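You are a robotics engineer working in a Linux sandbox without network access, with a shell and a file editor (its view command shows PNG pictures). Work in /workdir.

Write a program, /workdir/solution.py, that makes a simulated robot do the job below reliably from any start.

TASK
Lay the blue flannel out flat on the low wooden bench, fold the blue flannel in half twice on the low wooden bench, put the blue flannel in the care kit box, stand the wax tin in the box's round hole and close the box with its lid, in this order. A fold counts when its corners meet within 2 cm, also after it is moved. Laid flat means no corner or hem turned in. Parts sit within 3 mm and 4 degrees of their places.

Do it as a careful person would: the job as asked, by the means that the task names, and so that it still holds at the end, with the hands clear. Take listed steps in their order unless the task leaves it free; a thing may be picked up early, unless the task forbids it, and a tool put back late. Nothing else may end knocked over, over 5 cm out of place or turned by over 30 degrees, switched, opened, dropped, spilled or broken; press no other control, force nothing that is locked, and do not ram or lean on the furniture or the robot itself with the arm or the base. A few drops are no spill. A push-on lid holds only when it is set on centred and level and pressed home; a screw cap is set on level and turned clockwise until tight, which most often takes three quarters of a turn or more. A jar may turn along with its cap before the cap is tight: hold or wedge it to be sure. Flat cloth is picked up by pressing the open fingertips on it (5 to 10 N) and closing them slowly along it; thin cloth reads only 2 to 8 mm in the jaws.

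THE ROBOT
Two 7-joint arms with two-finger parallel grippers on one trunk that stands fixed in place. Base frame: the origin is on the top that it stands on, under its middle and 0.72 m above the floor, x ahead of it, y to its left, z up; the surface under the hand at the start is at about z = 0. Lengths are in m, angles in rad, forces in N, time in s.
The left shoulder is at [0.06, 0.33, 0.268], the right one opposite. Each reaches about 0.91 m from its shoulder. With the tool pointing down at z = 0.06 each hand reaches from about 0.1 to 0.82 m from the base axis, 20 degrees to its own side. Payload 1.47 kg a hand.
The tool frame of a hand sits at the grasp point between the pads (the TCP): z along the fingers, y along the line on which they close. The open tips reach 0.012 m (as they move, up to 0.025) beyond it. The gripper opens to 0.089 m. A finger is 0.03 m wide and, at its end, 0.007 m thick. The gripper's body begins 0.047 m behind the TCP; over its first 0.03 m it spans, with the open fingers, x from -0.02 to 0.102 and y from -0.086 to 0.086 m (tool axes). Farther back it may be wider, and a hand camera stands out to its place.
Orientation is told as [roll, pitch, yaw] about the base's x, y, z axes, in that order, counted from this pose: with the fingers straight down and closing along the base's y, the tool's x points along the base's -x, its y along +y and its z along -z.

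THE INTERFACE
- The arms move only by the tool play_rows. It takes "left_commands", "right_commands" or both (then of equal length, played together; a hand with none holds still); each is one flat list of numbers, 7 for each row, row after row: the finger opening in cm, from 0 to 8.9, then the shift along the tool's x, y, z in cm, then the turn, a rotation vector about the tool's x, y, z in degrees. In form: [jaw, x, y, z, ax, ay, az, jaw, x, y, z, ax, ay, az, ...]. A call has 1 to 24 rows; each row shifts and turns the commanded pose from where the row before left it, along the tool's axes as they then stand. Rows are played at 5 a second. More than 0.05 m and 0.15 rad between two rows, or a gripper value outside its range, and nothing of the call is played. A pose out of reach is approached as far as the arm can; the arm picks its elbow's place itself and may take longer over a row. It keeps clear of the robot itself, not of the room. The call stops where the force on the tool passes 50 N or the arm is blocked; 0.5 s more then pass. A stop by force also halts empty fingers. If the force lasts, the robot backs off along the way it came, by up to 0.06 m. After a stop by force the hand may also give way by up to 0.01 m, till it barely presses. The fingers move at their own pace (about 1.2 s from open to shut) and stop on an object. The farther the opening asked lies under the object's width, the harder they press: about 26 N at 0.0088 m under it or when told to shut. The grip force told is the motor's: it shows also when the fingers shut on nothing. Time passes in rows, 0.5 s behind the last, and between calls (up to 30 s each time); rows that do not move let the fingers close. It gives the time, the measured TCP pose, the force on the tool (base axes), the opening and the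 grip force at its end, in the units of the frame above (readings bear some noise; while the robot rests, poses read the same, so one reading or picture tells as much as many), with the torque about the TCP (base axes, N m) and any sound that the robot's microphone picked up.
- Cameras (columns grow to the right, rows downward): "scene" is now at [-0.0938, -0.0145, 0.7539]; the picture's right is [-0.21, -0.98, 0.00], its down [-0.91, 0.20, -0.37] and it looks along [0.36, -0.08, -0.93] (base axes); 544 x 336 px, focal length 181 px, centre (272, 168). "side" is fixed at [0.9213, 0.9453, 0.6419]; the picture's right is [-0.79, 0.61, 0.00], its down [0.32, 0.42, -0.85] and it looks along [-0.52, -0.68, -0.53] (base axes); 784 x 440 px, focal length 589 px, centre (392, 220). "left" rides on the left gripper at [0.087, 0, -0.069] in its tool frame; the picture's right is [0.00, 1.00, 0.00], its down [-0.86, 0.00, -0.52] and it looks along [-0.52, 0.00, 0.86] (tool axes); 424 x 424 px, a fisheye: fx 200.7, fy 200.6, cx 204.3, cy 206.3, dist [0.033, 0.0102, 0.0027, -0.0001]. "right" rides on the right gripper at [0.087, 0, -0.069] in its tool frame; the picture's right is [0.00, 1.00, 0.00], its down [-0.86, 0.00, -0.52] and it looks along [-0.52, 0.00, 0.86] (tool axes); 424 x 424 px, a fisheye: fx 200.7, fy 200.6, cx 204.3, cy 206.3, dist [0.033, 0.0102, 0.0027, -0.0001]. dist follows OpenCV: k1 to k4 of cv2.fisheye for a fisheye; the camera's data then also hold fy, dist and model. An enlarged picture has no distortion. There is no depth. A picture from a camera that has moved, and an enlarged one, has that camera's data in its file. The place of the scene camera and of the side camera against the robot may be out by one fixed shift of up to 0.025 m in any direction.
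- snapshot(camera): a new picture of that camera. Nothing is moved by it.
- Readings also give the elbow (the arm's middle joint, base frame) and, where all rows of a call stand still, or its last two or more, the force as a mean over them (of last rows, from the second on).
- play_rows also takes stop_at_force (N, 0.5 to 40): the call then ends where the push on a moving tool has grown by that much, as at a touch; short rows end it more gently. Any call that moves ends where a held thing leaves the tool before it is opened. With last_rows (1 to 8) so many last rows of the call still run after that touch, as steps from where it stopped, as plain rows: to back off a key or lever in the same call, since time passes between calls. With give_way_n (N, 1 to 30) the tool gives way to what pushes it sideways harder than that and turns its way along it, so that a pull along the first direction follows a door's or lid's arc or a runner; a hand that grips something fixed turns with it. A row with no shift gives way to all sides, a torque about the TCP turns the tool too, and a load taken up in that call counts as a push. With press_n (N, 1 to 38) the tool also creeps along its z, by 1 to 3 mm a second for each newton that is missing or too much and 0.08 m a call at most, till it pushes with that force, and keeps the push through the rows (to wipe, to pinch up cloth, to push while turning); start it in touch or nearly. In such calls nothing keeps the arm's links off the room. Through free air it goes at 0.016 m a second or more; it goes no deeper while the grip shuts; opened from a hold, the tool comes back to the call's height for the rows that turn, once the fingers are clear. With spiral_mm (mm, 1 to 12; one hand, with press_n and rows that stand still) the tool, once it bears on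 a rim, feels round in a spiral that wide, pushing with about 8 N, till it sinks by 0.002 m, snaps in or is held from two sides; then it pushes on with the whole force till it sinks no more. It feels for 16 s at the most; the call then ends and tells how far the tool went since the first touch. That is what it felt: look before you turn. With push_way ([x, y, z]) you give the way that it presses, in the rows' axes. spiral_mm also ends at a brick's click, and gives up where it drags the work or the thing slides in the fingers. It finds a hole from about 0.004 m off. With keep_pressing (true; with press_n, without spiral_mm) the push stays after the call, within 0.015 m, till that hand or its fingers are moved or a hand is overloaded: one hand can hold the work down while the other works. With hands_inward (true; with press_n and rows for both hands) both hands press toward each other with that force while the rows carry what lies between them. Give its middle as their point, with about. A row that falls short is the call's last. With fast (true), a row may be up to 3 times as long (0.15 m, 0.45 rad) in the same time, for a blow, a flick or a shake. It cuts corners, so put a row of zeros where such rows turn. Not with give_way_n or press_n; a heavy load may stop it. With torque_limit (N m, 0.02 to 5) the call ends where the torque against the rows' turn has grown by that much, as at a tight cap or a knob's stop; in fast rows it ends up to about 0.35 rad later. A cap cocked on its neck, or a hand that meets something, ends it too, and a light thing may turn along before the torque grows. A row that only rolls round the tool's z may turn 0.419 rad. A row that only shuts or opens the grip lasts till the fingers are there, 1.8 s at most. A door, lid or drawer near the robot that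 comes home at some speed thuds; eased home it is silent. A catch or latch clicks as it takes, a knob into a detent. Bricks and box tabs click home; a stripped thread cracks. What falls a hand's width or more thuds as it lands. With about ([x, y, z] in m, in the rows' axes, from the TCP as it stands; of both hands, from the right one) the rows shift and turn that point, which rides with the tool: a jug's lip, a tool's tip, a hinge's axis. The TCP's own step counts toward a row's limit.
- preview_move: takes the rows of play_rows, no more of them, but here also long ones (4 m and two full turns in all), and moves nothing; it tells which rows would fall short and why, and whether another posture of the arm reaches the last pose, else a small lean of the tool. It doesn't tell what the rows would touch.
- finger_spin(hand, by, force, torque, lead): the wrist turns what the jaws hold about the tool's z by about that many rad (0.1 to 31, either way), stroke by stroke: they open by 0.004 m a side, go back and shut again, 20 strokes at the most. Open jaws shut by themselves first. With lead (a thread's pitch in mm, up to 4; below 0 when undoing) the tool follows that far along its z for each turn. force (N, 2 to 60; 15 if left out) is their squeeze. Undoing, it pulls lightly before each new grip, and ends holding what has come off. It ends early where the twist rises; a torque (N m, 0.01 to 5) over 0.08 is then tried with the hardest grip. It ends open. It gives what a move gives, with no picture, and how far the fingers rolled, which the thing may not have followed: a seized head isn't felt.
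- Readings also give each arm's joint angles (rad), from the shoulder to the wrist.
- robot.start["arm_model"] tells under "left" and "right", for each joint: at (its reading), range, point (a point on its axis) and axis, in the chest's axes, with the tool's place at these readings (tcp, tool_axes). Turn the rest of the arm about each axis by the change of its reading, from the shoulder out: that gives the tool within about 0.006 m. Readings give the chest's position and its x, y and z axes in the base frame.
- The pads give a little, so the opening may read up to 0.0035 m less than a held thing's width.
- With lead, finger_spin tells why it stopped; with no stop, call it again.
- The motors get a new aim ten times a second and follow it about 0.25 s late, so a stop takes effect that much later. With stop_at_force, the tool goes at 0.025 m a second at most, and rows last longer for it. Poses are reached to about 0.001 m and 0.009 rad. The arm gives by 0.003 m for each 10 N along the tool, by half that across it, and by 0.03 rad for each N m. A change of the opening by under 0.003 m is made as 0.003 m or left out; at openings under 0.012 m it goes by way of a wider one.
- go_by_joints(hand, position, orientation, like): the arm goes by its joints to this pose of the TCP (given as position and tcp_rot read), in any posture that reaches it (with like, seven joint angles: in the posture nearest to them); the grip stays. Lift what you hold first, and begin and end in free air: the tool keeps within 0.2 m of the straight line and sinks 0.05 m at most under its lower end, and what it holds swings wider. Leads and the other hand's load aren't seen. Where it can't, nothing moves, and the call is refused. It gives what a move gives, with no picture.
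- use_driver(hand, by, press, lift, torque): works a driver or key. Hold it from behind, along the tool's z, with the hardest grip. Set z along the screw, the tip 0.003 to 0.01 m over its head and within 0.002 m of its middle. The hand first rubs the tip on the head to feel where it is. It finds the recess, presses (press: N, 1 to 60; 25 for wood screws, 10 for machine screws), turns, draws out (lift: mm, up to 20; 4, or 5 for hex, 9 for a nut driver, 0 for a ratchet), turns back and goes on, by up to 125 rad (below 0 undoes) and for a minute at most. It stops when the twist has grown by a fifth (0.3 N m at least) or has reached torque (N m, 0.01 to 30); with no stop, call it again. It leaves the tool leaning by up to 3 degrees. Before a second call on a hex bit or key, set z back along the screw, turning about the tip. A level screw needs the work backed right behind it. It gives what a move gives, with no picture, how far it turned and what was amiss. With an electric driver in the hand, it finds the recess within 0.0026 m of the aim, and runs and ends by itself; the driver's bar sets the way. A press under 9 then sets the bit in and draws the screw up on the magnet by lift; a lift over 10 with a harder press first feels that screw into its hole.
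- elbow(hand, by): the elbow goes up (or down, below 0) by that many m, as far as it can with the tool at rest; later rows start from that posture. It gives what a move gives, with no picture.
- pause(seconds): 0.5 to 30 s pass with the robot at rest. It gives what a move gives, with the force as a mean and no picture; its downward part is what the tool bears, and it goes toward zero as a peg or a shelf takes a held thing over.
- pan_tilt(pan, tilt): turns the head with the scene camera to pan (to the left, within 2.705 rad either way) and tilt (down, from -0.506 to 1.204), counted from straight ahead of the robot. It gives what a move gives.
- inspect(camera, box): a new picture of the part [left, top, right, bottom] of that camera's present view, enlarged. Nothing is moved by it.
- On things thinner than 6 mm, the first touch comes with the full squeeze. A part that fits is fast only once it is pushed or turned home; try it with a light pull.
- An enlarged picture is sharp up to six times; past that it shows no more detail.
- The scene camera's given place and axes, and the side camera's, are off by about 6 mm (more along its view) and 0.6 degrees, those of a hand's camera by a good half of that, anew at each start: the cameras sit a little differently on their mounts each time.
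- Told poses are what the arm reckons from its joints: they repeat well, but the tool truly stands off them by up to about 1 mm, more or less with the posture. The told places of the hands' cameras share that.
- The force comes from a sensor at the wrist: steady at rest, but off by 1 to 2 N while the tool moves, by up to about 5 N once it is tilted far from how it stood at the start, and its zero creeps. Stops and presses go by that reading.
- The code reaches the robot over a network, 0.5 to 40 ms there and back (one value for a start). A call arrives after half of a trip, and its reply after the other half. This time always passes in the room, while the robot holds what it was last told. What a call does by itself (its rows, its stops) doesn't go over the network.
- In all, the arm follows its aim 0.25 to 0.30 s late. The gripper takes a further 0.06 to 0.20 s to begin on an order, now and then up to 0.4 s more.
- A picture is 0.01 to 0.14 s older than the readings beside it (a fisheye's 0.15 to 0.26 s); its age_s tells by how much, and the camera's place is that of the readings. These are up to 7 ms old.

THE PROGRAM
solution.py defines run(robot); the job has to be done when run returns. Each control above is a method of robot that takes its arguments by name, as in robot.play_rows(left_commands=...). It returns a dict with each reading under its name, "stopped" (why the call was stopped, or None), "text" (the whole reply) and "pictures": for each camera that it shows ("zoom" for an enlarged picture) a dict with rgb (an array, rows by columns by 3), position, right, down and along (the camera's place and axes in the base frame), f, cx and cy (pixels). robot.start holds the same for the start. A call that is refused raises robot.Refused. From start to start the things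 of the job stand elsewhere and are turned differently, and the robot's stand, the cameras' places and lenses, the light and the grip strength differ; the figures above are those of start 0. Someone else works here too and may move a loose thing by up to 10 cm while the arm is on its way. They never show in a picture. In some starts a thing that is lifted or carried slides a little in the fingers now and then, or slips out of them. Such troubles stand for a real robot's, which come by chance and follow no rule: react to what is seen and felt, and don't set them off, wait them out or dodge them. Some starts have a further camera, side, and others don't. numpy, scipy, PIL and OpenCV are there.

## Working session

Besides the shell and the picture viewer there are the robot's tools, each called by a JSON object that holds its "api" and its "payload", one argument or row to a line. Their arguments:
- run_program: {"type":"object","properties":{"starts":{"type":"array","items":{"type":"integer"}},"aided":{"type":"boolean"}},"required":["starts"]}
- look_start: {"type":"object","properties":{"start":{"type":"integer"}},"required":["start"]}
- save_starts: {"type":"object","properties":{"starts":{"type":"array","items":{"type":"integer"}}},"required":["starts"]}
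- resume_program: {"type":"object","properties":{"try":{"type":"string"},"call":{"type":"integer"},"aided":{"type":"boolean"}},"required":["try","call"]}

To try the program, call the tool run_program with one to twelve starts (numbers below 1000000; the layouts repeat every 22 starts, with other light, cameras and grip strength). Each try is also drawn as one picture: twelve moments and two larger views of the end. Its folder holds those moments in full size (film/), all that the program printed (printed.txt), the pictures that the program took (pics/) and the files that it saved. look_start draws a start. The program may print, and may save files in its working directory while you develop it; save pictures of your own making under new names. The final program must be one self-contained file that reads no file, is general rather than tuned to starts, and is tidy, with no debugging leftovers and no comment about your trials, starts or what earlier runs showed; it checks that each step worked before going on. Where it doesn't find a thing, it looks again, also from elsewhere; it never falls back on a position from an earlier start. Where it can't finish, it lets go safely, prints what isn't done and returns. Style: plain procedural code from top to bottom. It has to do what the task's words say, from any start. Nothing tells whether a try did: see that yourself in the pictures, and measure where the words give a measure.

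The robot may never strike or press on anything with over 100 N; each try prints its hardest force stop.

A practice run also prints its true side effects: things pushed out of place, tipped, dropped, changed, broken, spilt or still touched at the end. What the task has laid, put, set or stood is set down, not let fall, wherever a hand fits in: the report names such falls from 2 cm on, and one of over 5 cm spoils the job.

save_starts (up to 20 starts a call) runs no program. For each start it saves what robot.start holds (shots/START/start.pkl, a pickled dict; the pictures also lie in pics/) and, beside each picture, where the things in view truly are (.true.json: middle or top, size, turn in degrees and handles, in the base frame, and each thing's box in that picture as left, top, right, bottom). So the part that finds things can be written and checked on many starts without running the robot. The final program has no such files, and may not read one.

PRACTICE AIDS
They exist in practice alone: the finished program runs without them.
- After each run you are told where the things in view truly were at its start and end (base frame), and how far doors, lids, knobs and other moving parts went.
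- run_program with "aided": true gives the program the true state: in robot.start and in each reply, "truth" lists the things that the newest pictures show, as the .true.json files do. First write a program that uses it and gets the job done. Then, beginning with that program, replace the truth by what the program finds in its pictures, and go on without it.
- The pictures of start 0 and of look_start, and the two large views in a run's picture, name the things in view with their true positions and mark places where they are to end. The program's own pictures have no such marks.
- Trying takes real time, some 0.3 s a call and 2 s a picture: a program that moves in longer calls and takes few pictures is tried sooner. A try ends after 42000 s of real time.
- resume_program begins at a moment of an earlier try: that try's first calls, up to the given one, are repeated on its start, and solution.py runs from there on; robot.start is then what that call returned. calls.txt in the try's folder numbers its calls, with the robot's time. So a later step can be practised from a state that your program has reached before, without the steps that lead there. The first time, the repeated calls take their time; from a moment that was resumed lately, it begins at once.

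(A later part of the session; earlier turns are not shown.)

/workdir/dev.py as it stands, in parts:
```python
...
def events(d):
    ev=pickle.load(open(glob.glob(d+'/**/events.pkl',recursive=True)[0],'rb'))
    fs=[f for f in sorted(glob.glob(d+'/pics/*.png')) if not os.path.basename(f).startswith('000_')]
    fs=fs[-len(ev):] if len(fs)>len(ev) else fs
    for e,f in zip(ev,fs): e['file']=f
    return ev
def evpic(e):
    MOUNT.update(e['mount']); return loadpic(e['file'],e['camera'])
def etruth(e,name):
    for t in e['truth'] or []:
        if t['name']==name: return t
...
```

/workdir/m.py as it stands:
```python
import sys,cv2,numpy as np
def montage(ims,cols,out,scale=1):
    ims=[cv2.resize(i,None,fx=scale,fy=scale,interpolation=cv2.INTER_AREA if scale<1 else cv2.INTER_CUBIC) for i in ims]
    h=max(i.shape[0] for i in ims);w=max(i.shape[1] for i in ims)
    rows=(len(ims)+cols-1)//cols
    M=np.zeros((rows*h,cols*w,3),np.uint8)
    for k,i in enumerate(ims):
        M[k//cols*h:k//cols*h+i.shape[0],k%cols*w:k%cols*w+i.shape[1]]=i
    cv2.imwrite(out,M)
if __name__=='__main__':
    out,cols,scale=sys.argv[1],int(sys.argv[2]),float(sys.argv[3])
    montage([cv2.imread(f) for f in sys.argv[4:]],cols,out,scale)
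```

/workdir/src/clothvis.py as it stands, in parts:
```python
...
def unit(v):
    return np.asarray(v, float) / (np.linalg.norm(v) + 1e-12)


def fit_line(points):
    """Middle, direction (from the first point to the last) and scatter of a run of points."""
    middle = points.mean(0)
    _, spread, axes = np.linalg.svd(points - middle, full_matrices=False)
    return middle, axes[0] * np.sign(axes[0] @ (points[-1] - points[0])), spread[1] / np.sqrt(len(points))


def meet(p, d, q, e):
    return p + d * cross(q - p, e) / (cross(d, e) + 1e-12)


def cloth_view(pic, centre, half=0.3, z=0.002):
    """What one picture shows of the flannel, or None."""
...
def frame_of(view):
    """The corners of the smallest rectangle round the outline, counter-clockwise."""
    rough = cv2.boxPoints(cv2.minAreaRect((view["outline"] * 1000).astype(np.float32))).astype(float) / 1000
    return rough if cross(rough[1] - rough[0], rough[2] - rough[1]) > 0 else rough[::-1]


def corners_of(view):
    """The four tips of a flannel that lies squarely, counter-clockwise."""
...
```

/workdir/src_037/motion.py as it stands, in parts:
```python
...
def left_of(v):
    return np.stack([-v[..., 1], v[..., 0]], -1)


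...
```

```bash
cd /workdir; cat > /tmp/g.py <<'E'
exec(open('/workdir/dev.py').read())
def log(*a): pass
def gaps_of(view):
    line, rough, gaps = view["outline"], frame_of(view), []
    for k in range(4):
        ways = [unit(rough[k - 3] - rough[k]), unit(rough[k - 1] - rough[k])]
        edges = []
        for way, inward in (ways, ways[::-1]):
            along, inside = (line - rough[k]) @ way, (line - rough[k]) @ inward
            near = (along > 0.018) & (along < 0.07) & (inside < np.minimum(0.8 * along, 0.035))
            edges += fit_line(line[near])[:2] if near.sum() > 15 else (rough[k], way)
        gaps.append(np.linalg.norm(line - meet(*edges), axis=1).min())
    return gaps
R=[]
for d in sorted(glob.glob('runs/03[378]_start*')):
    ev=events(d)
    for e in ev:
        t=etruth(e,'blue flannel')
        if e['tag']=='zoom' and t and t['lies_open']>.93:
            oc=np.array(t['own_corners']); v=cloth_view(evpic(e),oc[:,:2].mean(0))
            if not v or not v['whole']: continue
            c=corners_of(v); g=gaps_of(v); line=v['outline']
            for k in range(4):
                j=np.linalg.norm(oc[:,:2]-c[k],axis=1).argmin()
                # width of the outline 5 mm behind the tip
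                way=unit(c[k]-c.mean(0)); far=line@way; band=line[far>far.max()-.005]@left_of(way)
                R.append((oc[j,2]*1000,g[k]*1000,np.ptp(band)*1000,np.linalg.norm(oc[j,:2]-c[k])*1000,j,d[5:8]+'_'+d[14:],e['clock']))
pickle.dump(R,open('/tmp/R.pkl','wb'))
A=np.array([r[:5] for r in R])
for lo,hi in((-2,3.5),(3.5,7.5),(7.5,10.5),(10.5,40)):
    m=(A[:,0]>lo)&(A[:,0]<=hi); print(lo,hi,m.sum(),'gap',np.percentile(A[m,1],[5,50,90,97,100]).round(1),'band',np.percentile(A[m,2],[5,50,90,97,100]).round(1),'err',np.percentile(A[m,3],[50,90,100]).round(1))
print(*['%s %.0f c%d z%.0f g%.1f b%.0f |'%(r[5],r[6],r[4],r[0],r[1],r[2]) for r in R if r[0]>10.5 or r[1]>5.5])
E
python3 /tmp/g.py
```

```text
-2 3.5 527 gap [0.4 2.1 4.  5.8 9.5] band [10.5 13.6 17.2 19.2 21.9] err [ 1.6  4.9 15.7]
3.5 7.5 26 gap [0.2 0.7 2.5 4.7 7.6] band [ 9.6 11.3 13.6 15.7 16.9] err [ 4.8  7.3 10.9]
7.5 10.5 6 gap [0.3 1.  2.  2.2 2.2] band [11.1 12.2 13.6 14.1 14.3] err [4.5 4.7 4.7]
10.5 40 29 gap [0.6 4.8 6.5 6.7 7. ] band [11.  20.3 22.8 23.1 23.1] err [11.1 13.5 18.4]
033_1 142 c3 z1 g6.1 b21 | 033_1 162 c3 z1 g6.3 b21 | 033_11 88 c2 z1 g6.3 b15 | 033_3 169 c3 z13 g3.3 b11 | 037_10 209 c3 z1 g5.8 b19 | 037_10 229 c3 z1 g6.4 b20 | 037_10 249 c3 z1 g5.6 b17 | 037_10 268 c3 z1 g6.2 b19 | 037_3 139 c3 z19 g5.5 b18 | 037_3 164 c3 z18 g6.0 b19 | 037_3 215 c3 z16 g2.5 b15 | 037_3 234 c3 z18 g4.8 b18 | 037_3 258 c3 z17 g4.8 b17 | 037_3 284 c3 z17 g5.0 b17 | 037_6 103 c2 z6 g7.6 b8 | 037_6 159 c3 z2 g6.8 b18 | 037_6 176 c3 z2 g6.1 b18 | 037_6 196 c3 z2 g6.7 b19 | 037_6 216 c3 z2 g6.5 b18 | 037_6 280 c3 z1 g5.9 b18 | 037_8 122 c3 z13 g6.5 b23 | 037_8 141 c3 z13 g6.1 b21 | 037_8 161 c3 z13 g6.5 b23 | 038_13 158 c3 z1 g5.6 b20 | 038_17 108 c3 z28 g5.8 b22 | 038_17 133 c3 z12 g0.2 b12 | 038_17 153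 c3 z12 g2.5 b13 | 038_19 99 c3 z13 g2.1 b19 | 038_19 121 c3 z12 g3.7 b21 | 038_19 142 c3 z12 g4.3 b19 | 038_19 164 c3 z12 g3.2 b20 | 038_19 183 c3 z12 g4.9 b20 | 038_20 106 c3 z14 g3.8 b21 | 038_20 106 c2 z1 g9.5 b17 | 038_20 127 c3 z13 g5.4 b22 | 038_20 148 c3 z13 g5.9 b22 | 038_20 171 c3 z14 g4.4 b22 | 038_20 193 c3 z13 g6.7 b23 | 038_20 213 c3 z13 g7.0 b23 | 038_20 236 c3 z13 g4.7 b21 | 038_20 255 c3 z13 g6.1 b21 | 038_20 311 c3 z13 g5.2 b21 | 038_21 92 c0 z12 g0.8 b9 | 038_21 113 c0 z12 g0.4 b11 | 038_21 305 c3 z1 g6.7 b21 | 038_21 326 c3 z1 g6.6 b18 | 038_21 347 c3 z1 g6.2 b17 | 038_5 380 c3 z1 g5.7 b17 | 038_5 401 c3 z1 g6.0 b18 |
```

```bash
cd /workdir && ls && wc -l src/*.py && cp -r src src_038 && cat src/head.py src/devlog.py src/e7.py
```

```text
build.py
bz.py
cfeat.py
cfit.py
corners028.pkl
cornerset.py
cpair.py
cs.py
curl.py
cview.py
cz.py
dev.py
dog.py
ed.py
f2err.py
flatf.py
folderr.py
foldf.py
geo.py
gripv.py
heapv.py
inhand.py
j.py
lab.sh
lay.py
lidh.py
m.py
mkresume.py
mock.py
ov.py
pairf.py
phase.py
pics
raw.py
runs
second.py
seq.py
shear.py
shots
sides.py
solution.py
src
src_027
src_028
src_029
src_032
src_033
src_037
st.sh
start0
strokez.py
t_fold.py
tinf.py
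tipd.py
tipe.py
tipf.py
tipg.py
tools_ov.py
tops.py
v
zoomg.py
    90 src/base.py
   530 src/clothact.py
   197 src/clothvis.py
   118 src/devlog.py
    45 src/e1.py
    30 src/e2.py
   108 src/e3.py
    20 src/e4.py
   155 src/e5.py
    92 src/e6.py
    26 src/e7.py
   130 src/find.py
    24 src/head.py
    28 src/l1.py
    44 src/l2.py
    34 src/l3.py
    86 src/l4.py
    73 src/l5.py
   310 src/motion.py
   149 src/plan.py
   213 src/rigid.py
   176 src/rigidact.py
    10 src/state.py
   125 src/vis.py
  2813 total
from itertools import combinations, permutations, product

import cv2
import numpy as np
from scipy.ndimage import gaussian_filter1d, map_coordinates, maximum_filter1d
from scipy.optimize import least_squares
from scipy.spatial.transform import Rotation as Rot

HALF_PX = 0.5
HANDS = ("left", "right")
SHOULDER = {"left": np.array([0.06, 0.33]), "right": np.array([0.06, -0.33])}
FINGERS_DOWN = np.diag([-1.0, 1.0, -1.0])
TIP = 0.025                      # the shut fingertips lie this far beyond the TCP
OPEN = 0.089
SIDE = 0.295                     # of the square flannel
ABSENT = 9.0                     # the height, in a plan, of a hand that is not there yet

ROBOT = {}                       # the robot and its newest readings
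JAW = {"left": OPEN, "right": OPEN}
AT = {}                          # where the things were last seen


class Trouble(Exception):
    """A step that could not be finished."""

import pickle, time, traceback
np.set_printoptions(precision=4, suppress=True, linewidth=200)
EVENTS = []
TAG = [""]
SIDECAM = {}
T0 = time.time()

def log(*a):
    with open("log.txt", "a") as f:
        print(f"[{ROBOT.get('clock', 0):6.1f} {time.time() - T0:5.0f}]", *a, file=f)

def note_picture(pic):
    EVENTS.append({"tag": TAG[0], "camera": pic["camera"], "position": pic["position"], "cx": pic["cx"], "clock": ROBOT["clock"], "truth": ROBOT.get("truth"),
                   "mount": {k: v.copy() for k, v in MOUNT.items()}, "pose": {h: measured(h) for h in HANDS}})
    pickle.dump(EVENTS, open("events.pkl", "wb"))

def truth(name):
    for e in [ROBOT] + EVENTS[::-1] + [ROBOT["robot"].start]:
        for t in e.get("truth") or []:
            if t["name"] == name:
                return t

def show(tag, *hands):
    for h in hands or HANDS:
        log(tag, h, measured(h), "F", ROBOT[h + "_wrist_force"], "w", ROBOT[h + "_grip_width"], ROBOT[h + "_grasp_force"], "q", ROBOT[h + "_joint angles"])

def spy(tag, point, size=0.2):
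    start = SIDECAM or ROBOT["robot"].start["pictures"]
    if "side" not in start:
        return
    TAG[0] = tag
    pic = start["side"]
    u, v = project(pic, point)
    r = size * pic["f"] / np.linalg.norm(point - pic["position"])
    box = np.clip([u - r, v - r * 0.56, u + r, v + r * 0.56], 0, [784, 440, 784, 440])
    if box[2] - box[0] > 20 and box[3] - box[1] > 10:
        picture("side", box)
    t = truth("blue flannel")
    log(tag, "true", t["own_corners"], t["top_z"], t["lies_open"])

STAT = []
V = {}

def check(name, place, share):
    t = truth({"box": "care kit box", "lid": "maple box lid", "tin": "red wax tin"}[name])
    if t:
        log("check", name, TAG[0], "share %.2f" % share, "err mm", ((place[:2] - t["centre"][:2]) * 1000).round(1), "deg", np.degrees(wrap(place[2] - np.radians(t["yaw"]), np.pi)).round(1) * (name != "tin"),
            "z", place[3].round(4), place[4:], "true", t["centre"], t["tilt"])

def cloth_stat(shown, view):
    t = truth("blue flannel")
    text = "\n %.0fs s%s a%.2f" % (ROBOT["clock"], shown, view["area"] / SIDE**2)
    if t:
        oc = np.array(t["own_corners"])
        d = np.sort(np.linalg.norm(oc[:, None] - oc[None], axis=-1)[np.triu_indices(4, 1)])
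        log("seen", shown, "true", t["own_corners"], t["lies_open"], t["top_z"])
        d = (d * 1000).round().astype(int)
        if d[0] > 240: text += " D%.0f/%.0f" % (1000 * (np.linalg.norm(oc[0] - oc[2]) - np.linalg.norm(oc[1] - oc[3])), 1000 * skew(view) * (1 if corner_name(corners_of(view)[0]) in "02" else -1))
        text += " %s o%.2f z%.0f" % (d[-1:] if d[-1] < 120 else d[:2] if d[1] < 120 else d[:4], t["lies_open"], t["top_z"] * 1000)
    STAT.append(text + ":")

def note_bite(hands):
    for hand in hands:
        show("bite", hand)
    STAT.append("/".join("%s%.1f" % (hand[0], width(hand) * 1000) for hand in hands))

def corner_name(point):
    t = truth("blue flannel")
    if not t:
        return "?"
    d = np.linalg.norm(np.array(t["own_corners"])[:, :2] - point, axis=1)
    return str(d.argmin()) if d.min() < 0.012 else "x"

def note_corners(corners):
    log("corners", [(corner_name(c["point"]), c["point"], round(c["doubt"], 1)) for c in corners])

def note_pair(corners, first, held):
    STAT.append("pair(%s)" % " ".join(h[0] + corner_name(corners[h]["point"]) + "*" * (h == first) for h in HANDS) + "drag%.0f" % (1000 * np.linalg.norm(held[:2] - corners[first]["grip"][:2])))

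def note_trouble(trouble):
    log(traceback.format_exc())
    STAT.append("!! " + str(trouble).replace("the commanded pose", "|").split("|")[0][:90])

def note_call(name):
    if name not in ("snapshot", "inspect"):
        with open("moves.txt", "a") as f:
            print("%.1f" % ROBOT["clock"], name, *[x for h in HANDS for x in (h[0], measured(h)[:4].round(3), np.round(ROBOT[h + "_joint angles"], 2), ROBOT[h + "_grip_width"], ROBOT[h + "_grasp_force"])], file=f)

def note_gather(grips, hem_hand=None):
    TAG[0] = "gathered"
    for hand in HANDS:
        show("gathered", hand); log("torque", ROBOT[hand + "_torque"])
    picture(hem_hand or "left", (130, 200, 290, 360))
    t = truth("blue flannel")
    if t:
        a, b = grips["left"][:2], grips["right"][:2]
        oc = np.array(t["own_corners"])
        STAT.append("sym" + ",".join("%.0f" % (1000 * v) for v in cross(unit(a - b), oc[:, :2] - a)))

def note_stack(view, expected):
    if expected < 1 or not squarely(view) or view["area"] > 0.6 * SIDE**2 or "creases" not in AT:
        return
    corners = corners_of(view)
    order = np.argsort(corners @ np.sum(AT["creases"], 0))[:1 if len(AT["creases"]) == 2 else 2]
    boxed = point_gaps(AT["flannel"], footprint("box")) < 0
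    for k in order:
        out = unit(unit(corners[k] - corners[k - 1]) + unit(corners[k] - corners[k - 3]))
        at = corners[k] - 0.012 * out
        yaw = best_turn("left", pose(at, 0.1, angle_of(-out), 0), 2 * np.pi)[3]
        for tag, height, ahead in (("stack above", 0.19, 0.0), ("stack aslant", 0.155, 0.11))[len(AT["creases"]) == 1:2 - boxed]:
            TAG[0] = "stack plain"
            try:
                pic = look_down(at, height, yaw, ahead=ahead)
            except Trouble:
                continue
            TAG[0] = tag
            enlarged(pic, np.c_[rectangle(at, 0, (0.06, 0.06)), np.full(4, 0.005)])

ORDER = XORDER

def run(robot):
    ROBOT.update(robot.start, robot=robot)
    k = int(np.argmin(np.linalg.norm(np.array(ORDER) - robot.start["left_position"], axis=1)))
    V.update({"inset": 0.013, "inside": (0.022, 0.032, 0.045)[k // 4], "limit": 400, "go on": 0, "tries": 4, "hemward": 0.75, "start": (0.009, 0.015)[k // 2 % 2], "most": 0.0075,
              "aim": (0, -0.003, -0.006)[k % 3], "bias1": 0.0, "tip": 0.55, "bias2": 0.0,
              "opens": ((0.07, 0.08, 0.045), (0.045, 0.07, 0.08))[k % 2]})
    V.update(XVAR)
    log(k, V); print("k", k)
    failed = False
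    for part in (survey, pack_flannel, lambda: persist(place_tin, "tin"), lambda: failed or persist(place_lid, "lid")):
        try:
            part()
        except Trouble as e:
            note_trouble(e); free_hands(); failed = True; V["tries"] = 2
            if part is pack_flannel and not V.get("go on"): break
        except Exception:
            log(traceback.format_exc()); STAT.append(traceback.format_exc()[-150:])
            free_hands(); break
        STAT.append("@%.0f\n" % ROBOT["clock"])
        if ROBOT["clock"] > V["limit"] + 20: break
    travel({})
    log("STAT", *STAT)
    print("real", round(time.time() - T0))
```

```bash
cd /workdir && cat src/clothact.py
```

```text
# ---------------------------------------------------------------- gripping the flannel

def come_down(grips):
    """From above onto the flannel, ready to stop at anything hard."""
    must(move({hand: changed(grip, z=0.05) for hand, grip in grips.items()}, jaw_step=0.02))
    if move(grips, step=0.01, stop_at_force=12):
        must(move(grips, step=0.005, stop_at_force=12))


def squeeze(tracks, press):
    """Presses the open fingertips on the cloth and shuts them along it."""
    if play({hand: track[:1] * 2 + track for hand, track in tracks.items()}, press_n=press):
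        play({hand: [changed(measured(hand), jaw=min(p[6], width(hand))) for p in track] for hand, track in tracks.items()}, press_n=press)
    for _ in range(2):
        if min(ROBOT[hand + "_grasp_force"] for hand in tracks) < 15:
            call("pause", seconds=0.6)
    note_bite(tracks)


def pinch(hand, grip):
    come_down({hand: grip})
    squeeze({hand: list(np.linspace(grip, changed(grip, jaw=0), 5))}, 7)


def with_opening(p, jaw):
    """The pose with another opening and the fingertips as high as before: wide open, the fingers reach less far."""
    return np.r_[p[:3] + tool_axes(p)[:, 2] * np.interp(jaw, (0.04, 0.06, 0.075, OPEN), (0, 0.004, 0.008, 0.013)), p[3:6], jaw]


def levelled(grips):
    """Presses the open fingertips on the cloth; returns the grips rolled so that both fingers of each hand bear alike."""
    free = {hand: np.array(ROBOT[hand + "_torque"]) for hand in grips}
    for _ in range(2):
        play({hand: [with_opening(grip, grip[6])] * 4 for hand, grip in grips.items()}, press_n=7)
        twist = {hand: (ROBOT[hand + "_torque"] - free[hand])[:2] @ heading(grip[3]) for hand, grip in grips.items()}
        log("twist", twist)
        grips = {hand: tipped(grip, -left_of(heading(grip[3])), 0.04 * twist[hand]) for hand, grip in grips.items()}
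    return grips


def gather(grips):
    """Pushes the flannel up into a ridge between the fingertips."""
    come_down({hand: with_opening(grip, grip[6]) for hand, grip in grips.items()})
    rows = round(max(grip[6] for grip in grips.values()) / 0.01)
    squeeze({hand: [with_opening(grip, jaw) for jaw in (*np.linspace(grip[6], 0.013, rows), 0)] for hand, grip in levelled(grips).items()}, 7)


def scoop(hand, grip, inward):
    """One finger holds the layers down while the other pushes their edge up against it."""
    jaws = list(np.arange(grip[6], 0.0125, -0.005)) + [0.0, 0.0]
    shut = [0.0] + [grip[6] - max(jaw, 0.007) for jaw in jaws[:-1]]
    come_down({hand: grip})
    squeeze({hand: [changed(grip, xy=grip[:2] + inward * by / 2, jaw=jaw) for jaw, by in zip(jaws, shut)]}, 8)


def let_go(hands, opening=0.04, press=3):
    """Opens the fingers while they press, which flattens what they held, and draws the hands up."""
    jaws = [0, 0, 0, *np.linspace(0.0133, opening, round(opening / 0.013))]
    play({hand: [with_opening(measured(hand), jaw) for jaw in jaws] for hand in hands}, press_n=press)
    up = {hand: [changed(measured(hand), z=0.035, jaw=opening), leaned(hand, changed(measured(hand), z=0.1, jaw=opening, toward=(0, 0)))] for hand in hands}
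    if move(up, step=[0.015, 0.04]):
        must(move(up, step=[0.015, 0.04]))


def free_hands():
    """Sets down whatever the hands hold, opens them and raises them, away from the other arm's shoulder."""
    for hand in sorted(HANDS, key=lambda hand: np.linalg.norm(measured(hand)[:2] - SHOULDER[other(hand)])):
        if holds(hand) and not holds(other(hand)):
            move({hand: changed(measured(hand), z=0.007)}, step=0.02, stop_at_force=5)
        if JAW[hand] == 0:
            move({hand: changed(measured(hand), jaw=width(hand) + 0.025)}, rest=2)
        p = measured(hand)
        out = p[:2] - SHOULDER[other(hand)]
        if p[2] < 0.09 or np.linalg.norm(out) < 0.22:
            clear = changed(p, xy=p[:2] + unit(out) * max(0.26 - np.linalg.norm(out), 0), z=max(p[2], 0.12), toward=(0, 0))
            move({hand: leaned(hand, clear)}, step=0.02, stop_at_force=20)


# ---------------------------------------------------------------- laying the flannel flat
# A corner has its point, its two hems, and a side: which of them leads to the corner that the other hand takes.

def carried(p, pivot, to, turn):
    """A pose after the flannel has been turned about the pivot and brought with it to another place."""
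    return np.r_[to + spun(p[:2] - pivot, turn), p[2], p[3] + turn, spun(p[4:6], turn), p[6]]


def carried_corner(corner, to):
    """A gripped corner as it lies when the hand has gone on to another pose."""
    grip, turn = corner["grip"], to[3] - corner["grip"][3]
    return dict(corner, grip=to, point=to[:2] + spun(corner["point"] - grip[:2], turn), hems=spun(corner["hems"], turn))


def with_grip(corner, misses):
    """The corner with a grip across a hem, the outer finger just off the cloth and the inner one clear of folds. After a
    miss it is the other hem, after more the bite is wider."""
    side, wider = corner["side"], 0.01 * min(misses // 2, 2)
    side ^= int(corner["runs"][1 - side] < min(40, corner["runs"][side])) ^ misses % 2
    hem = corner["hems"][side]
    return dict(corner, grip=pose(corner["point"] + 0.013 * hem + (V["inset"] + wider / 2) * left_of(hem) * (1 - 2 * side), 0.007, angle_of(hem), 0.04 + wider))


def dragged(hand, corner, anchor):
    """The hand's pose when it has dragged a gripped corner away from the anchor."""
    end = drag_end(hand, anchor, corner["grip"][:2])
    return pose(end, 0.02, corner["grip"][3] + wrap(angle_of(anchor - end) - angle_of(corner["hems"].sum(0))), 0)


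def spread_plan(corners, first, held):
    """The paths of both hands till the flannel lies at the work place, or None. The first hand brings its corner to held
    before the other takes its own."""
    trailing = 1 - 2 * corners["right"]["side"]
    centre, along = work_place(trailing)
    back = trailing * left_of(along)
    line = centre - back * (SIDE / 2 - 0.012)
    taken = {**corners, first: carried_corner(corners[first], held)}
    across = unit(taken["left"]["grip"][:2] - taken["right"]["grip"][:2])
    paths = {}
    for hand, sign in zip(HANDS, (1, -1)):
        grip, hem = taken[hand]["grip"], taken[hand]["hems"][taken[hand]["side"]]
        yaw = grip[3] + wrap(angle_of(-sign * across) - angle_of(hem)) + wrap(angle_of(along) - angle_of(across))
        taking = [corners[hand]["grip"], held, held] if hand == first else [changed(grip, z=ABSENT), changed(grip, z=0.1), grip]
        paths[hand] = taking + [changed(grip, xy=grip[:2] - 0.008 * sign * across, z=0.12, jaw=0),
                                pose(line + 0.36 * back + 0.115 * sign * along, 0.275, yaw, 0), pose(line + 0.135 * sign * along, 0.01, yaw, 0)]
    paths = best_turns(paths)
    return paths and {"paths": paths, "centre": centre, "along": along, "back": back, "line": line}


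def take_corner(hand, grip):
    """Tells whether the fingers got a sound bite."""
    travel({hand: changed(grip, z=0.1)})
    pinch(hand, grip)
    if 0.0018 < width(hand) < 0.012:
        return True
    let_go([hand], grip[6])
    return False


def first_corner(view, misses):
    """Chooses two neighbouring corners. Returns the hand that takes the surer one, the corners, the plan, and whether the
    second has to be looked for again once the first has been pulled."""
    found, outline = corners_around("left", view["outline"])
    lid_gaps = point_gaps(outline, footprint("lid"))
    under_lid = lid_gaps.min() < 0.012
    for doubt, a, b in neighbours(found, outline)[:8]:
        for corners in sorted(({"left": a, "right": b}, {"left": b, "right": a}), key=lambda c: -pair_room(c["left"]["point"], c["right"]["point"])):
            corners = {hand: with_grip(corner, misses) for hand, corner in corners.items()}
            room = {hand: min(finger_room(corner["grip"]) - 0.002, reach_room(hand, corner["point"], 0.04) + 0.02) for hand, corner in corners.items()}
            first = min(HANDS, key=lambda hand: corners[hand]["doubt"] + 100 * (room[hand] < 0) + 3.5 * (hand == "right")
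                        + 8 * (under_lid and np.linalg.norm(corners[hand]["point"] - outline[lid_gaps.argmin()]) < 0.12))
            if room[first] < 0 or corners[first]["doubt"] > 4.5:
                continue
            grip, away = corners[first]["grip"], corners[first]["grip"][:2] - corners[other(first)]["grip"][:2]
            if not under_lid and room[other(first)] > 0 and doubt < 6.5 and pair_room(corners["left"]["point"], corners["right"]["point"]) > -0.06:
                for pull in np.maximum(np.array([0.14, 0.18, 0.21, 0.24]) - np.linalg.norm(away), 0):
                    held = changed(grip, xy=grip[:2] + unit(away) * pull, z=0.012, jaw=0)
                    plan = finger_room(held) > 0 and spread_plan(corners, first, held)
                    if plan:
                        note_pair(corners, first, held)
                        return first, corners, plan, pull > 0.045
            tail = lid_gaps.argmin() if under_lid else np.linalg.norm(outline - grip[:2], axis=1).argmax()
            held = dragged(first, corners[first], outline[tail])
            moved = carried_corner(corners[first], held)
            hem = unit(moved["hems"].sum(0) + moved["hems"][moved["side"]])
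            corners[other(first)] = with_grip({"point": moved["point"] + 0.28 * hem, "hems": np.array([-hem, -hem]), "runs": (0, 0), "side": 1 - moved["side"]}, 0)
            plan = spread_plan(corners, first, held)
            log("pair", doubt, first, corners, held, bool(plan))
            if plan:
                note_pair(corners, first, held)
                return first, corners, plan, True
    raise Trouble("no corner can be taken")


def second_corner(first, corner, near, misses):
    """Looks with the free hand for the neighbour of the corner that the first hand holds."""
    hand, choices = other(first), []
    for found, side in product(corners_around(hand, rectangle(near, 0, (0.21, 0.21)))[0], (0, 1)):
        chord = corner["point"] - found["point"]
        misfit = max(np.linalg.norm(chord) - 0.305, 0) * 200 + max(0.23 - np.linalg.norm(chord), 0) * 20 + 2.5 * (1 - found["hems"][side] @ unit(chord))
        choices.append((found["doubt"] + misfit + 10 * min(np.linalg.norm(found["point"] - near), 0.1) + (side == corner["side"]), dict(found, side=side)))
    for (doubt, found), more in product(sorted(choices, key=lambda choice: choice[0]), (0, 1)):
        if doubt < 8 and np.linalg.norm(corner["point"] - found["point"]) > 0.12:
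            corners = {first: dict(corner, side=1 - found["side"]), hand: with_grip(found, misses + more)}
            plan = finger_room(corners[hand]["grip"]) > 0.002 and reach_room(hand, found["point"], 0.04) > -0.02 and spread_plan(corners, first, corner["grip"])
            log("second", doubt, corners[hand], bool(plan))
            if plan:
                note_pair(corners, first, corner["grip"])
                return corners, plan
    raise Trouble("no second corner can be taken")


def trail(hand, end):
    """Lays what hangs from one hand out in a line, from above the anchor to the end."""
    must(move({hand: [leaned(hand, changed(end, xy=hanging_anchor(hand), z=0.3)), end]}, step=0.035))
    AT["flannel"] = (hanging_anchor(hand) + end[:2]) / 2


def hanging_anchor(hand):
    return work_place(-1)[0] + np.array([0.04, -0.17] if hand == "left" else [0.0, 0.19])


def pull_taut(plan):
    """Moves the raised hands apart till the hem between them pulls; returns half their distance."""
    tops, along = {hand: path[4] for hand, path in plan["paths"].items()}, plan["along"]
    middle, pulls = (tops["left"][:2] + tops["right"][:2]) / 2, []
    for half in (0.11, 0.119, 0.125, 0.129, 0.132, 0.135, 0.1375, 0.14, 0.1425):
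        must(move({hand: leaned(hand, changed(tops[hand], xy=middle + sign * along * half)) for hand, sign in zip(HANDS, (1, -1))}))
        pulls.append((np.array(ROBOT["right_wrist_force"]) - ROBOT["left_wrist_force"])[:2] @ along / 2)
        if pulls[-1] > min(pulls[0], 0.3) + 0.6:
            break
    log("span", 2 * half, np.round(pulls, 2))
    STAT.append("span%.0f" % (2000 * half))
    return half - 0.002 * (pulls[-1] > 2)


def lay_out(plan):
    """Lifts the flannel by the two corners held and lays it down, its lower hem grazing the bench so that it trails."""
    paths, along, back = plan["paths"], plan["along"], plan["back"]
    must(move({hand: path[3] for hand, path in paths.items()}, step=0.025))
    if not all(map(holds, HANDS)):
        raise Trouble("a corner slipped out of the fingers")
    half = pull_taut(plan)
    spy("taut", np.r_[plan["line"] + 0.3 * back, 0.15], 0.32)
    must(move({hand: [leaned(hand, changed(paths[hand][5], xy=plan["line"] + back * behind + sign * along * half, z=z))
                      for behind, z in ((0.22, 0.237), (0.03, 0.022), (0, 0.007))] for hand, sign in zip(HANDS, (1, -1))}, step=0.03))
    let_go(HANDS)
    AT["flannel"] = plan["centre"]


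def spread(view, misses):
    """Takes the flannel by two neighbouring corners and lays it out. Where one slips, the other is kept."""
    first, corners, plan, look_again = first_corner(view, misses)
    path = plan["paths"][first]
    corner, near, misses = dict(corners[first], grip=path[0]), corners[other(first)]["point"], 0
    if not take_corner(first, path[0]):
        return False
    must(move({first: [changed(p, z=0.012 + 0.018 * look_again, jaw=0) for p in path[:2]] + [path[1]]}, step=0.025))
    for _ in range(4):
        if look_again:
            corners, plan = second_corner(first, carried_corner(corner, measured(first)), near, misses)
        hand, look_again, corner = other(first), True, dict(corner, side=corners[first]["side"])
        corners = {first: corner, hand: dict(corners[hand], grip=plan["paths"][hand][2])}
        near = corners[hand]["point"]
        if not take_corner(hand, corners[hand]["grip"]):
            misses += 1
            continue
        try:
            lay_out(plan)
            return True
        except Trouble:
            STAT.append("slip")
            if holds("left") == holds("right"):
                raise
        first = "left" if holds("left") else "right"
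        corner = corners[first]
        move({other(first): leaned(other(first), changed(measured(other(first)), z=max(measured(other(first))[2], 0.12), jaw=0.04))})
        travel({})
        end = dragged(first, carried_corner(corner, measured(first)), hanging_anchor(first))
        end[3] = within_turn(first, end[:2], end[3])
        trail(first, end)
        near = end[:2] + 0.26 * unit(hanging_anchor(first) - end[:2])
    raise Trouble("the flannel would not spread")


def shake_out(view):
    """Lifts the flannel by its top layer, so that its folds fall open, and lays it down in a line. It is taken near its
    outline, or in the middle if it is drawn out already."""
    spots = view["points"][cv2.distanceTransform(view["mask"], cv2.DIST_L2, 3) > 18][::7, :2]
    gaps = np.array([point_gaps(spots, thing) for thing in things()])
    gaps[0] = np.abs(gaps[0] + WALL / 2)
    room = np.minimum(gaps.min(0) - 0.035, 0.75 - np.linalg.norm(spots - SHOULDER["left"], axis=1))
    outward = np.sign(0.18 - cv2.minEnclosingCircle(view["outline"].astype(np.float32))[1])
    spot = spots[(outward * np.linalg.norm(spots - view["centre"], axis=1) + 10 * np.minimum(room, 0)).argmax()]
    grip = best_turn("left", leaned("left", pose(spot, 0.01, angle_of(spot - view["centre"]), 0.036)))
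    travel({"left": changed(grip, z=0.1)})
    pinch("left", grip)
    if not holds("left"):
        raise Trouble("the fingers caught nothing")
    must(move({"left": leaned("left", changed(grip, z=0.2, jaw=0))}, step=0.03))
    anchor = hanging_anchor("left")
    end = drag_end("left", anchor, anchor)
    yaw = within_turn("left", end, grip[3])
    must(move({"left": leaned("left", pose((anchor + end) / 2, 0.41, yaw, 0))}, rest=4))
    trail("left", pose(end, 0.008, yaw, 0))
    let_go(["left"])


def stroke(paths, press):
    """Glides the shut fingertips of both hands over the flannel, which lays over what stands up, then presses and draws
    them on. Tells whether they had room to."""
    paths = all(paths.values()) and best_turns(paths)
    if not paths:
        return False
    travel({hand: leaned(hand, changed(path[0], z=0.08)) for hand, path in paths.items()})
    come_down({hand: path[0] for hand, path in paths.items()})
    must(move({hand: path[1] for hand, path in paths.items()}, step=0.008))
    play({hand: [path[1]] * 3 + list(np.linspace(path[1], path[2], 7)) for hand, path in paths.items()}, press_n=press)
    must(move({hand: [changed(measured(hand), z=0.04), leaned(hand, changed(measured(hand), z=0.1, jaw=0.04))] for hand in HANDS}))
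    return True


def free_stretch(hand, start, way, length, glide=0):
    """Where a stroke comes down, glide millimetres before its start, and the ends of as much of it as there is room for; or None."""
    stops = [leaned(hand, pose(start + 0.001 * k * way, 0.005, angle_of(way) + np.pi / 2, 0)) for k in range(-glide, round(1000 * length) + 1)]
    stops = stops[:np.cumprod([finger_room(p) > 0.002 and reach_room(hand, p[:2], 0.06) > 0 for p in stops]).sum()]
    return stops and [changed(stops[0], z=0.007), stops[:glide + 1][-1], stops[-1]]


def smooth(view, done):
    """Strokes the two corners of a hem outward: of the shortest hem, and the next time of the opposite one. done holds
    the ways that the stroked hems faced."""
    corners = corners_of(view)
    lengths, outward = side_lengths(corners), [-left_of(unit(side)) for side in np.roll(corners, -1, 0) - corners]
    for k in np.argsort(outward @ done[-1] if len(done) % 2 else lengths):
        ends, paths = max(corners[[[k, (k + 1) % 4], [(k + 1) % 4, k]]], key=lambda ends: pair_room(*ends)), {}
        for hand, (end, far) in zip(HANDS, (ends, ends[::-1])):
            diagonal = unit(end - corners.mean(0))
            paths[hand] = free_stretch(hand, end - V["start"] * diagonal, unit(diagonal + V["hemward"] * unit(end - far)), 0.028 + 0.6 * (SIDE - lengths[k]), 30)
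        if stroke(paths, 4):
            STAT.append("hem%.0f " % (1000 * lengths[k]) + "/".join("%s%s:%.0f" % (h[0], corner_name(e), 1000 * np.linalg.norm(paths[h][2][:2] - paths[h][1][:2])) for h, e in zip(HANDS, ends)))
            return done.append(outward[k])
    raise Trouble("no hem can be stroked")


def skew(view):
    """By how much the diagonal from the first corner is longer than the other."""
    corners = corners_of(view)
    return np.linalg.norm(corners[0] - corners[2]) - np.linalg.norm(corners[1] - corners[3])


def diagonal_turn(view):
    """The direction of the diagonal from the first corner as a doubled angle, so that the other diagonal has the opposite one."""
    corners = corners_of(view)
    return heading(2 * angle_of(corners[0] - corners[2]))


def square_up(view, excess):
    """Stretches the diagonal that is too short: cloth gives on the bias, and the corners of a skewed square don't meet in a fold."""
    corners, k, pull = corners_of(view), int(excess > 0), abs(excess) / 3.1 + 0.0035
    for inset in (0.045, 0.065, 0.085):
        for ends in sorted(corners[[[k, k + 2], [k + 2, k]]], key=lambda ends: -pair_room(*ends)):
            ways = [unit(end - corners.mean(0)) for end in ends]
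            if stroke({hand: free_stretch(hand, end - inset * way, way, pull) for hand, end, way in zip(HANDS, ends, ways)}, 5):
                STAT.append("diag %s%s in%.0f pull%.1f" % (corner_name(ends[0]), corner_name(ends[1]), 1000 * inset, 1000 * pull))
                return
    raise Trouble("the flannel can't be pulled square")


# ---------------------------------------------------------------- folding the flannel

def tipped(p, way, angle):
    """The pose with the wrist tipped along way about the fingertips."""
    return pose_of(p[:3], Rot.from_rotvec(np.r_[left_of(way) * angle, 0]).as_matrix() @ tool_axes(p), p[3], p[6])


def leave_crease(hands, way, ahead, rise, opening):
    """Opens the fingers backward and draws the hands away forward, so that the crease lies down."""
    paths = {}
    for hand in hands:
        p = changed(measured(hand), jaw=0.016)
        closing = tool_axes(p)[:, 1]
        p[:3] -= 0.004 * closing * np.sign(closing[:2] @ way)
        away = changed(p, xy=p[:2] + ahead * way, z=p[2] + rise, jaw=opening)
        paths[hand] = [p, away, leaned(hand, changed(away, z=0.1, toward=(0, 0)))]
    must(move({hand: path[0] for hand, path in paths.items()}, rest=2))
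    must(move({hand: path[1:] for hand, path in paths.items()}, step=[0.008, 0.03]))


def fold(grips, take, thick, tip, bias, outlook, creases):
    """Takes the flannel on the line of the fold, lifts it till both halves hang, and lays them down together with the
    hands tipped forward. The lower half goes round the outside of the bend and needs more length, so the grips lie a bias
    toward the upper. creases: the ways that the creases face which the flannel has already."""
    opening = grips["left"][6]
    hang = (SIDE - opening) / 2
    landing = ((hang + 0.08, hang + 0.029, 0), (hang - 0.01, hang - 0.015, 0.3 * tip), (0.025, 0.019 + thick, tip), (0, 0.008 + thick, tip))
    middle, way, turn = landing_place(grips, landing, outlook)
    grips = {hand: changed(grip, xy=grip[:2] - bias * spun(way, -turn)) for hand, grip in grips.items()}
    pivot, crease, paths = (grips["left"][:2] + grips["right"][:2]) / 2, middle + crease_ahead(grips) * way, {}
    share = next((share for share in (1, 0.8, 0.6, 0.4, 0.2) if all(
        within_reach(hand, tipped(carried(grip, pivot, crease + 0.035 * way, turn), way, share * landing[-1][2])) for hand, grip in grips.items())), 0)
    STAT.append("way%.0f turn%.0f tip%.2f" % (np.degrees(angle_of(way)), np.degrees(turn), share * landing[-1][2]))
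    for hand, grip in grips.items():
        down = [tipped(changed(carried(grip, pivot, crease - behind * way, turn), z=z, jaw=0), way, share * tip) for behind, z, tip in landing]
        top = changed(grip, z=down[0][2], jaw=0)
        path = np.array([top, carried(top, pivot, (pivot + crease - landing[0][0] * way) / 2, turn / 2)] + down)
        paths[hand] = np.vstack([grip, path])
    paths = best_turns(paths)
    if paths is None:
        raise Trouble("the hands have no room to fold")
    log("fold paths", paths, way_gap(paths["left"], paths["right"]))
    travel({hand: changed(path[0], z=0.1) for hand, path in paths.items()})
    take({hand: path[0] for hand, path in paths.items()})
    spy("fold pinched", np.r_[pivot, 0.02], 0.17)
    AT["flannel"], AT["creases"] = middle, [spun(known, turn) for known in creases] + [way]
    must(move({hand: path[1:4] for hand, path in paths.items()}, step=0.025, rest=2))
    note_bite(paths)
    spy("fold top", np.mean([path[3][:3] for path in paths.values()], 0) - [0, 0, 0.08], 0.2)
    must(move({hand: path[4:] for hand, path in paths.items()}, step=0.02))
    spy("fold landed", np.r_[middle, 0.01], 0.18)
    leave_crease(HANDS, way, opening / 2 + 0.013, 0.006, 0.036)


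def take_single(grips):
    gather(grips)
    note_gather(grips)
    if not all(0.0015 < width(hand) < 0.008 for hand in HANDS):
        let_go(HANDS, grips["left"][6], 7)
        raise Trouble("the fingers got a poor bite")


def take_double(grips, hem_hand):
    """Gathers both layers; a bite that is too thin holds only one, and one that is too thick is wedged and won't hold."""
    for opening in V["opens"]:
        grips = {hand: changed(grip, jaw=opening) for hand, grip in grips.items()}
        STAT.append("\n   g%.0f" % (1000 * opening))
        gather(grips)
        note_gather(grips, hem_hand)
        if 0.0034 < width(hem_hand) < V["most"] and width(other(hem_hand)) > 0.003:
            return
        let_go(HANDS, opening, 7)
    raise Trouble("the fingers got a poor bite")


def fold_first(view):
    corners = corners_of(view)
    mids = (corners + np.roll(corners, -1, 0)) / 2
    k = max(range(4), key=lambda k: pair_room(mids[k], mids[k - 2]))
    along, grips = unit(mids[k] - mids[k - 2]), {}
    for hand, mid, sign in zip(HANDS, (mids[k], mids[k - 2]), (1, -1)):
        choices = [pose(mid - sign * inset * along, 0.007, angle_of(along), 0.045) for inset in (0.012, 0.02, 0.028, 0.036)]
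        grips[hand] = max(choices, key=lambda grip: min(finger_room(grip), 0.006))
    fold(grips, take_single, 0.0015, 0.35, V["bias1"], before_second, [])


def edge_toward(view, out, shift=0):
    """The middle of the side of the folded flannel that faces about this way, on its very edge, and the side's normal."""
    corners = corners_of(view)
    sides = np.roll(corners, -1, 0) - corners
    k = cross(out, sides / side_lengths(corners)[:, None]).argmax()
    mid, out = corners[k] + sides[k] / 2 + shift, -left_of(unit(sides[k]))
    d = view["outline"] - mid
    near = (np.abs(cross(out, d)) < 0.02) & (np.abs(d @ out) < 0.04)
    return mid + out * np.median(d[near] @ out), out


def fold_second(view):
    crease, hem = (edge_toward(view, sign * AT["creases"][0])[0] for sign in (1, -1))
    middle, across = (crease + hem) / 2, unit(hem - crease)
    hem_hand = "left" if second_room(middle, across) > second_room(middle, -across) else "right"
    STAT.append("hem %s" % hem_hand[0])
    grips = {hem_hand: pose(hem - 0.003 * across, 0.008, angle_of(-across), V["opens"][0]),
             other(hem_hand): pose(crease + 0.017 * across, 0.012, angle_of(across), V["opens"][0], -0.25 * across)}
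    fold(grips, lambda grips: take_double(grips, hem_hand), 0.0034, V["tip"], V["bias2"], before_box, AT["creases"][:1])


def into_box(view):
    """Takes the folded flannel by its last crease and draws it low over the box's near wall onto the felt."""
    crease, out = edge_toward(view, AT["creases"][1])
    aside = -np.sign(left_of(out) @ AT["creases"][0]) * 0.015
    point, (felt, forward) = crease + aside * left_of(out), way_into_box()
    grip = pose(point - (V["inside"] - 0.01) / 2 * out, 0.01, angle_of(out) + np.pi / 2, V["inside"] + 0.01, 0.07 * out)
    held = changed(grip, xy=point - 0.02 * out, z=0.04, jaw=0, toward=(0, 0))
    yaw = grip[3] + wrap(angle_of(forward) - angle_of(out))
    over = [leaned("left", pose(felt + aside * left_of(forward) + ahead * forward, z, yaw, 0))
            for ahead, z in ((-0.17, 0.035), (-0.135, 0.07), (-0.07, 0.07), (0.01, 0.05), (0.055, 0.016))]
    path = best_turn("left", [grip, held] + over)
    travel({"left": changed(path[0], z=0.1)})
    scoop("left", path[0], -out)
    must(move({"left": path[1]}, step=0.015, rest=2))
    note_bite(["left"])
    spy("scoop lifted", np.r_[point - 0.04 * out, 0.02], 0.12)
    if not holds("left"):
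        raise Trouble("the fingers caught nothing")
    AT["flannel"], AT["creases"] = felt, [spun(way, yaw - grip[3]) for way in AT["creases"]]
    must(move({"left": path[2:]}, step=0.02))
    note_bite(["left"])
    spy("box landed", np.r_[felt, 0.03], 0.16)
    leave_crease(["left"], forward, 0.02, 0.025, 0.026)


def lies_in_box(view):
    return inside(rectangle(way_into_box()[0], AT["box"][2], (0.2, 0.2)), view["outline"]) > -0.003


def pack_flannel():
    """Looks at the flannel and does the next thing that it needs, till it lies in the box, folded twice."""
    folds, expected, failures, spreads, misses, stroked, pulls, grain, upset = -1, -1, 0, 0, 0, [], 0, np.zeros(2), False
    while ROBOT["clock"] < V["limit"] + 30 * expected:
        try:
            if upset:
                free_hands()
                find_things(sweep(0))
            view, upset = see_flannel((0.39, 0.39, 0.33, 0.26)[expected + 1]), False
            shown = folds_shown(view, len(stroked) > 2)
            cloth_stat(shown, view)
            note_stack(view, expected)
            if shown is None or shown > expected or (shown == 0 and len(stroked) < 2) or (shown == folds and failures > 3):
                shown = -1
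            failures *= shown == folds
            folds, expected = shown, shown + 1
            grain = grain * bool(stroked) + skew(view) * diagonal_turn(view) * (pulls == 0)
            excess = skew(view) - V["aim"] * np.sign(grain @ diagonal_turn(view))
            if folds == 0 and abs(excess) > 0.003 + 0.001 * pulls and pulls < 3:
                pulls, expected = pulls + 1, 0
                square_up(view, excess)
            elif folds == 0:
                spreads = 1
                fold_first(view)
            elif folds == 1:
                spreads, stroked, pulls = 2, [], 0
                fold_second(view)
            elif folds == 2:
                expected = 2
                locate("box")
                if lies_in_box(view):
                    return
                into_box(view)
            elif view["area"] > (0.95 if stroked else 0.8) * SIDE**2 and squarely(view) and len(stroked) < 5 and failures < 2:
                smooth(view, stroked)
            elif spreads > (1 if view["area"] < 0.62 * SIDE**2 else 4) or misses > 4 or point_gaps(view["outline"], footprint("box")).min() < -0.02:
                spreads, misses, stroked, pulls = 0, 0, [], 0
                STAT.append("shake")
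                shake_out(view)
            else:
                spreads, stroked, pulls = spreads + 1, [], 0
                spreads, misses, failures = (spreads, 0, 0) if spread(view, misses) else (spreads - 1, misses + 1, 0)
        except Trouble as trouble:
            note_trouble(trouble)
            failures, upset = failures + 1, True
    raise Trouble("the flannel would not lie as it should")
```

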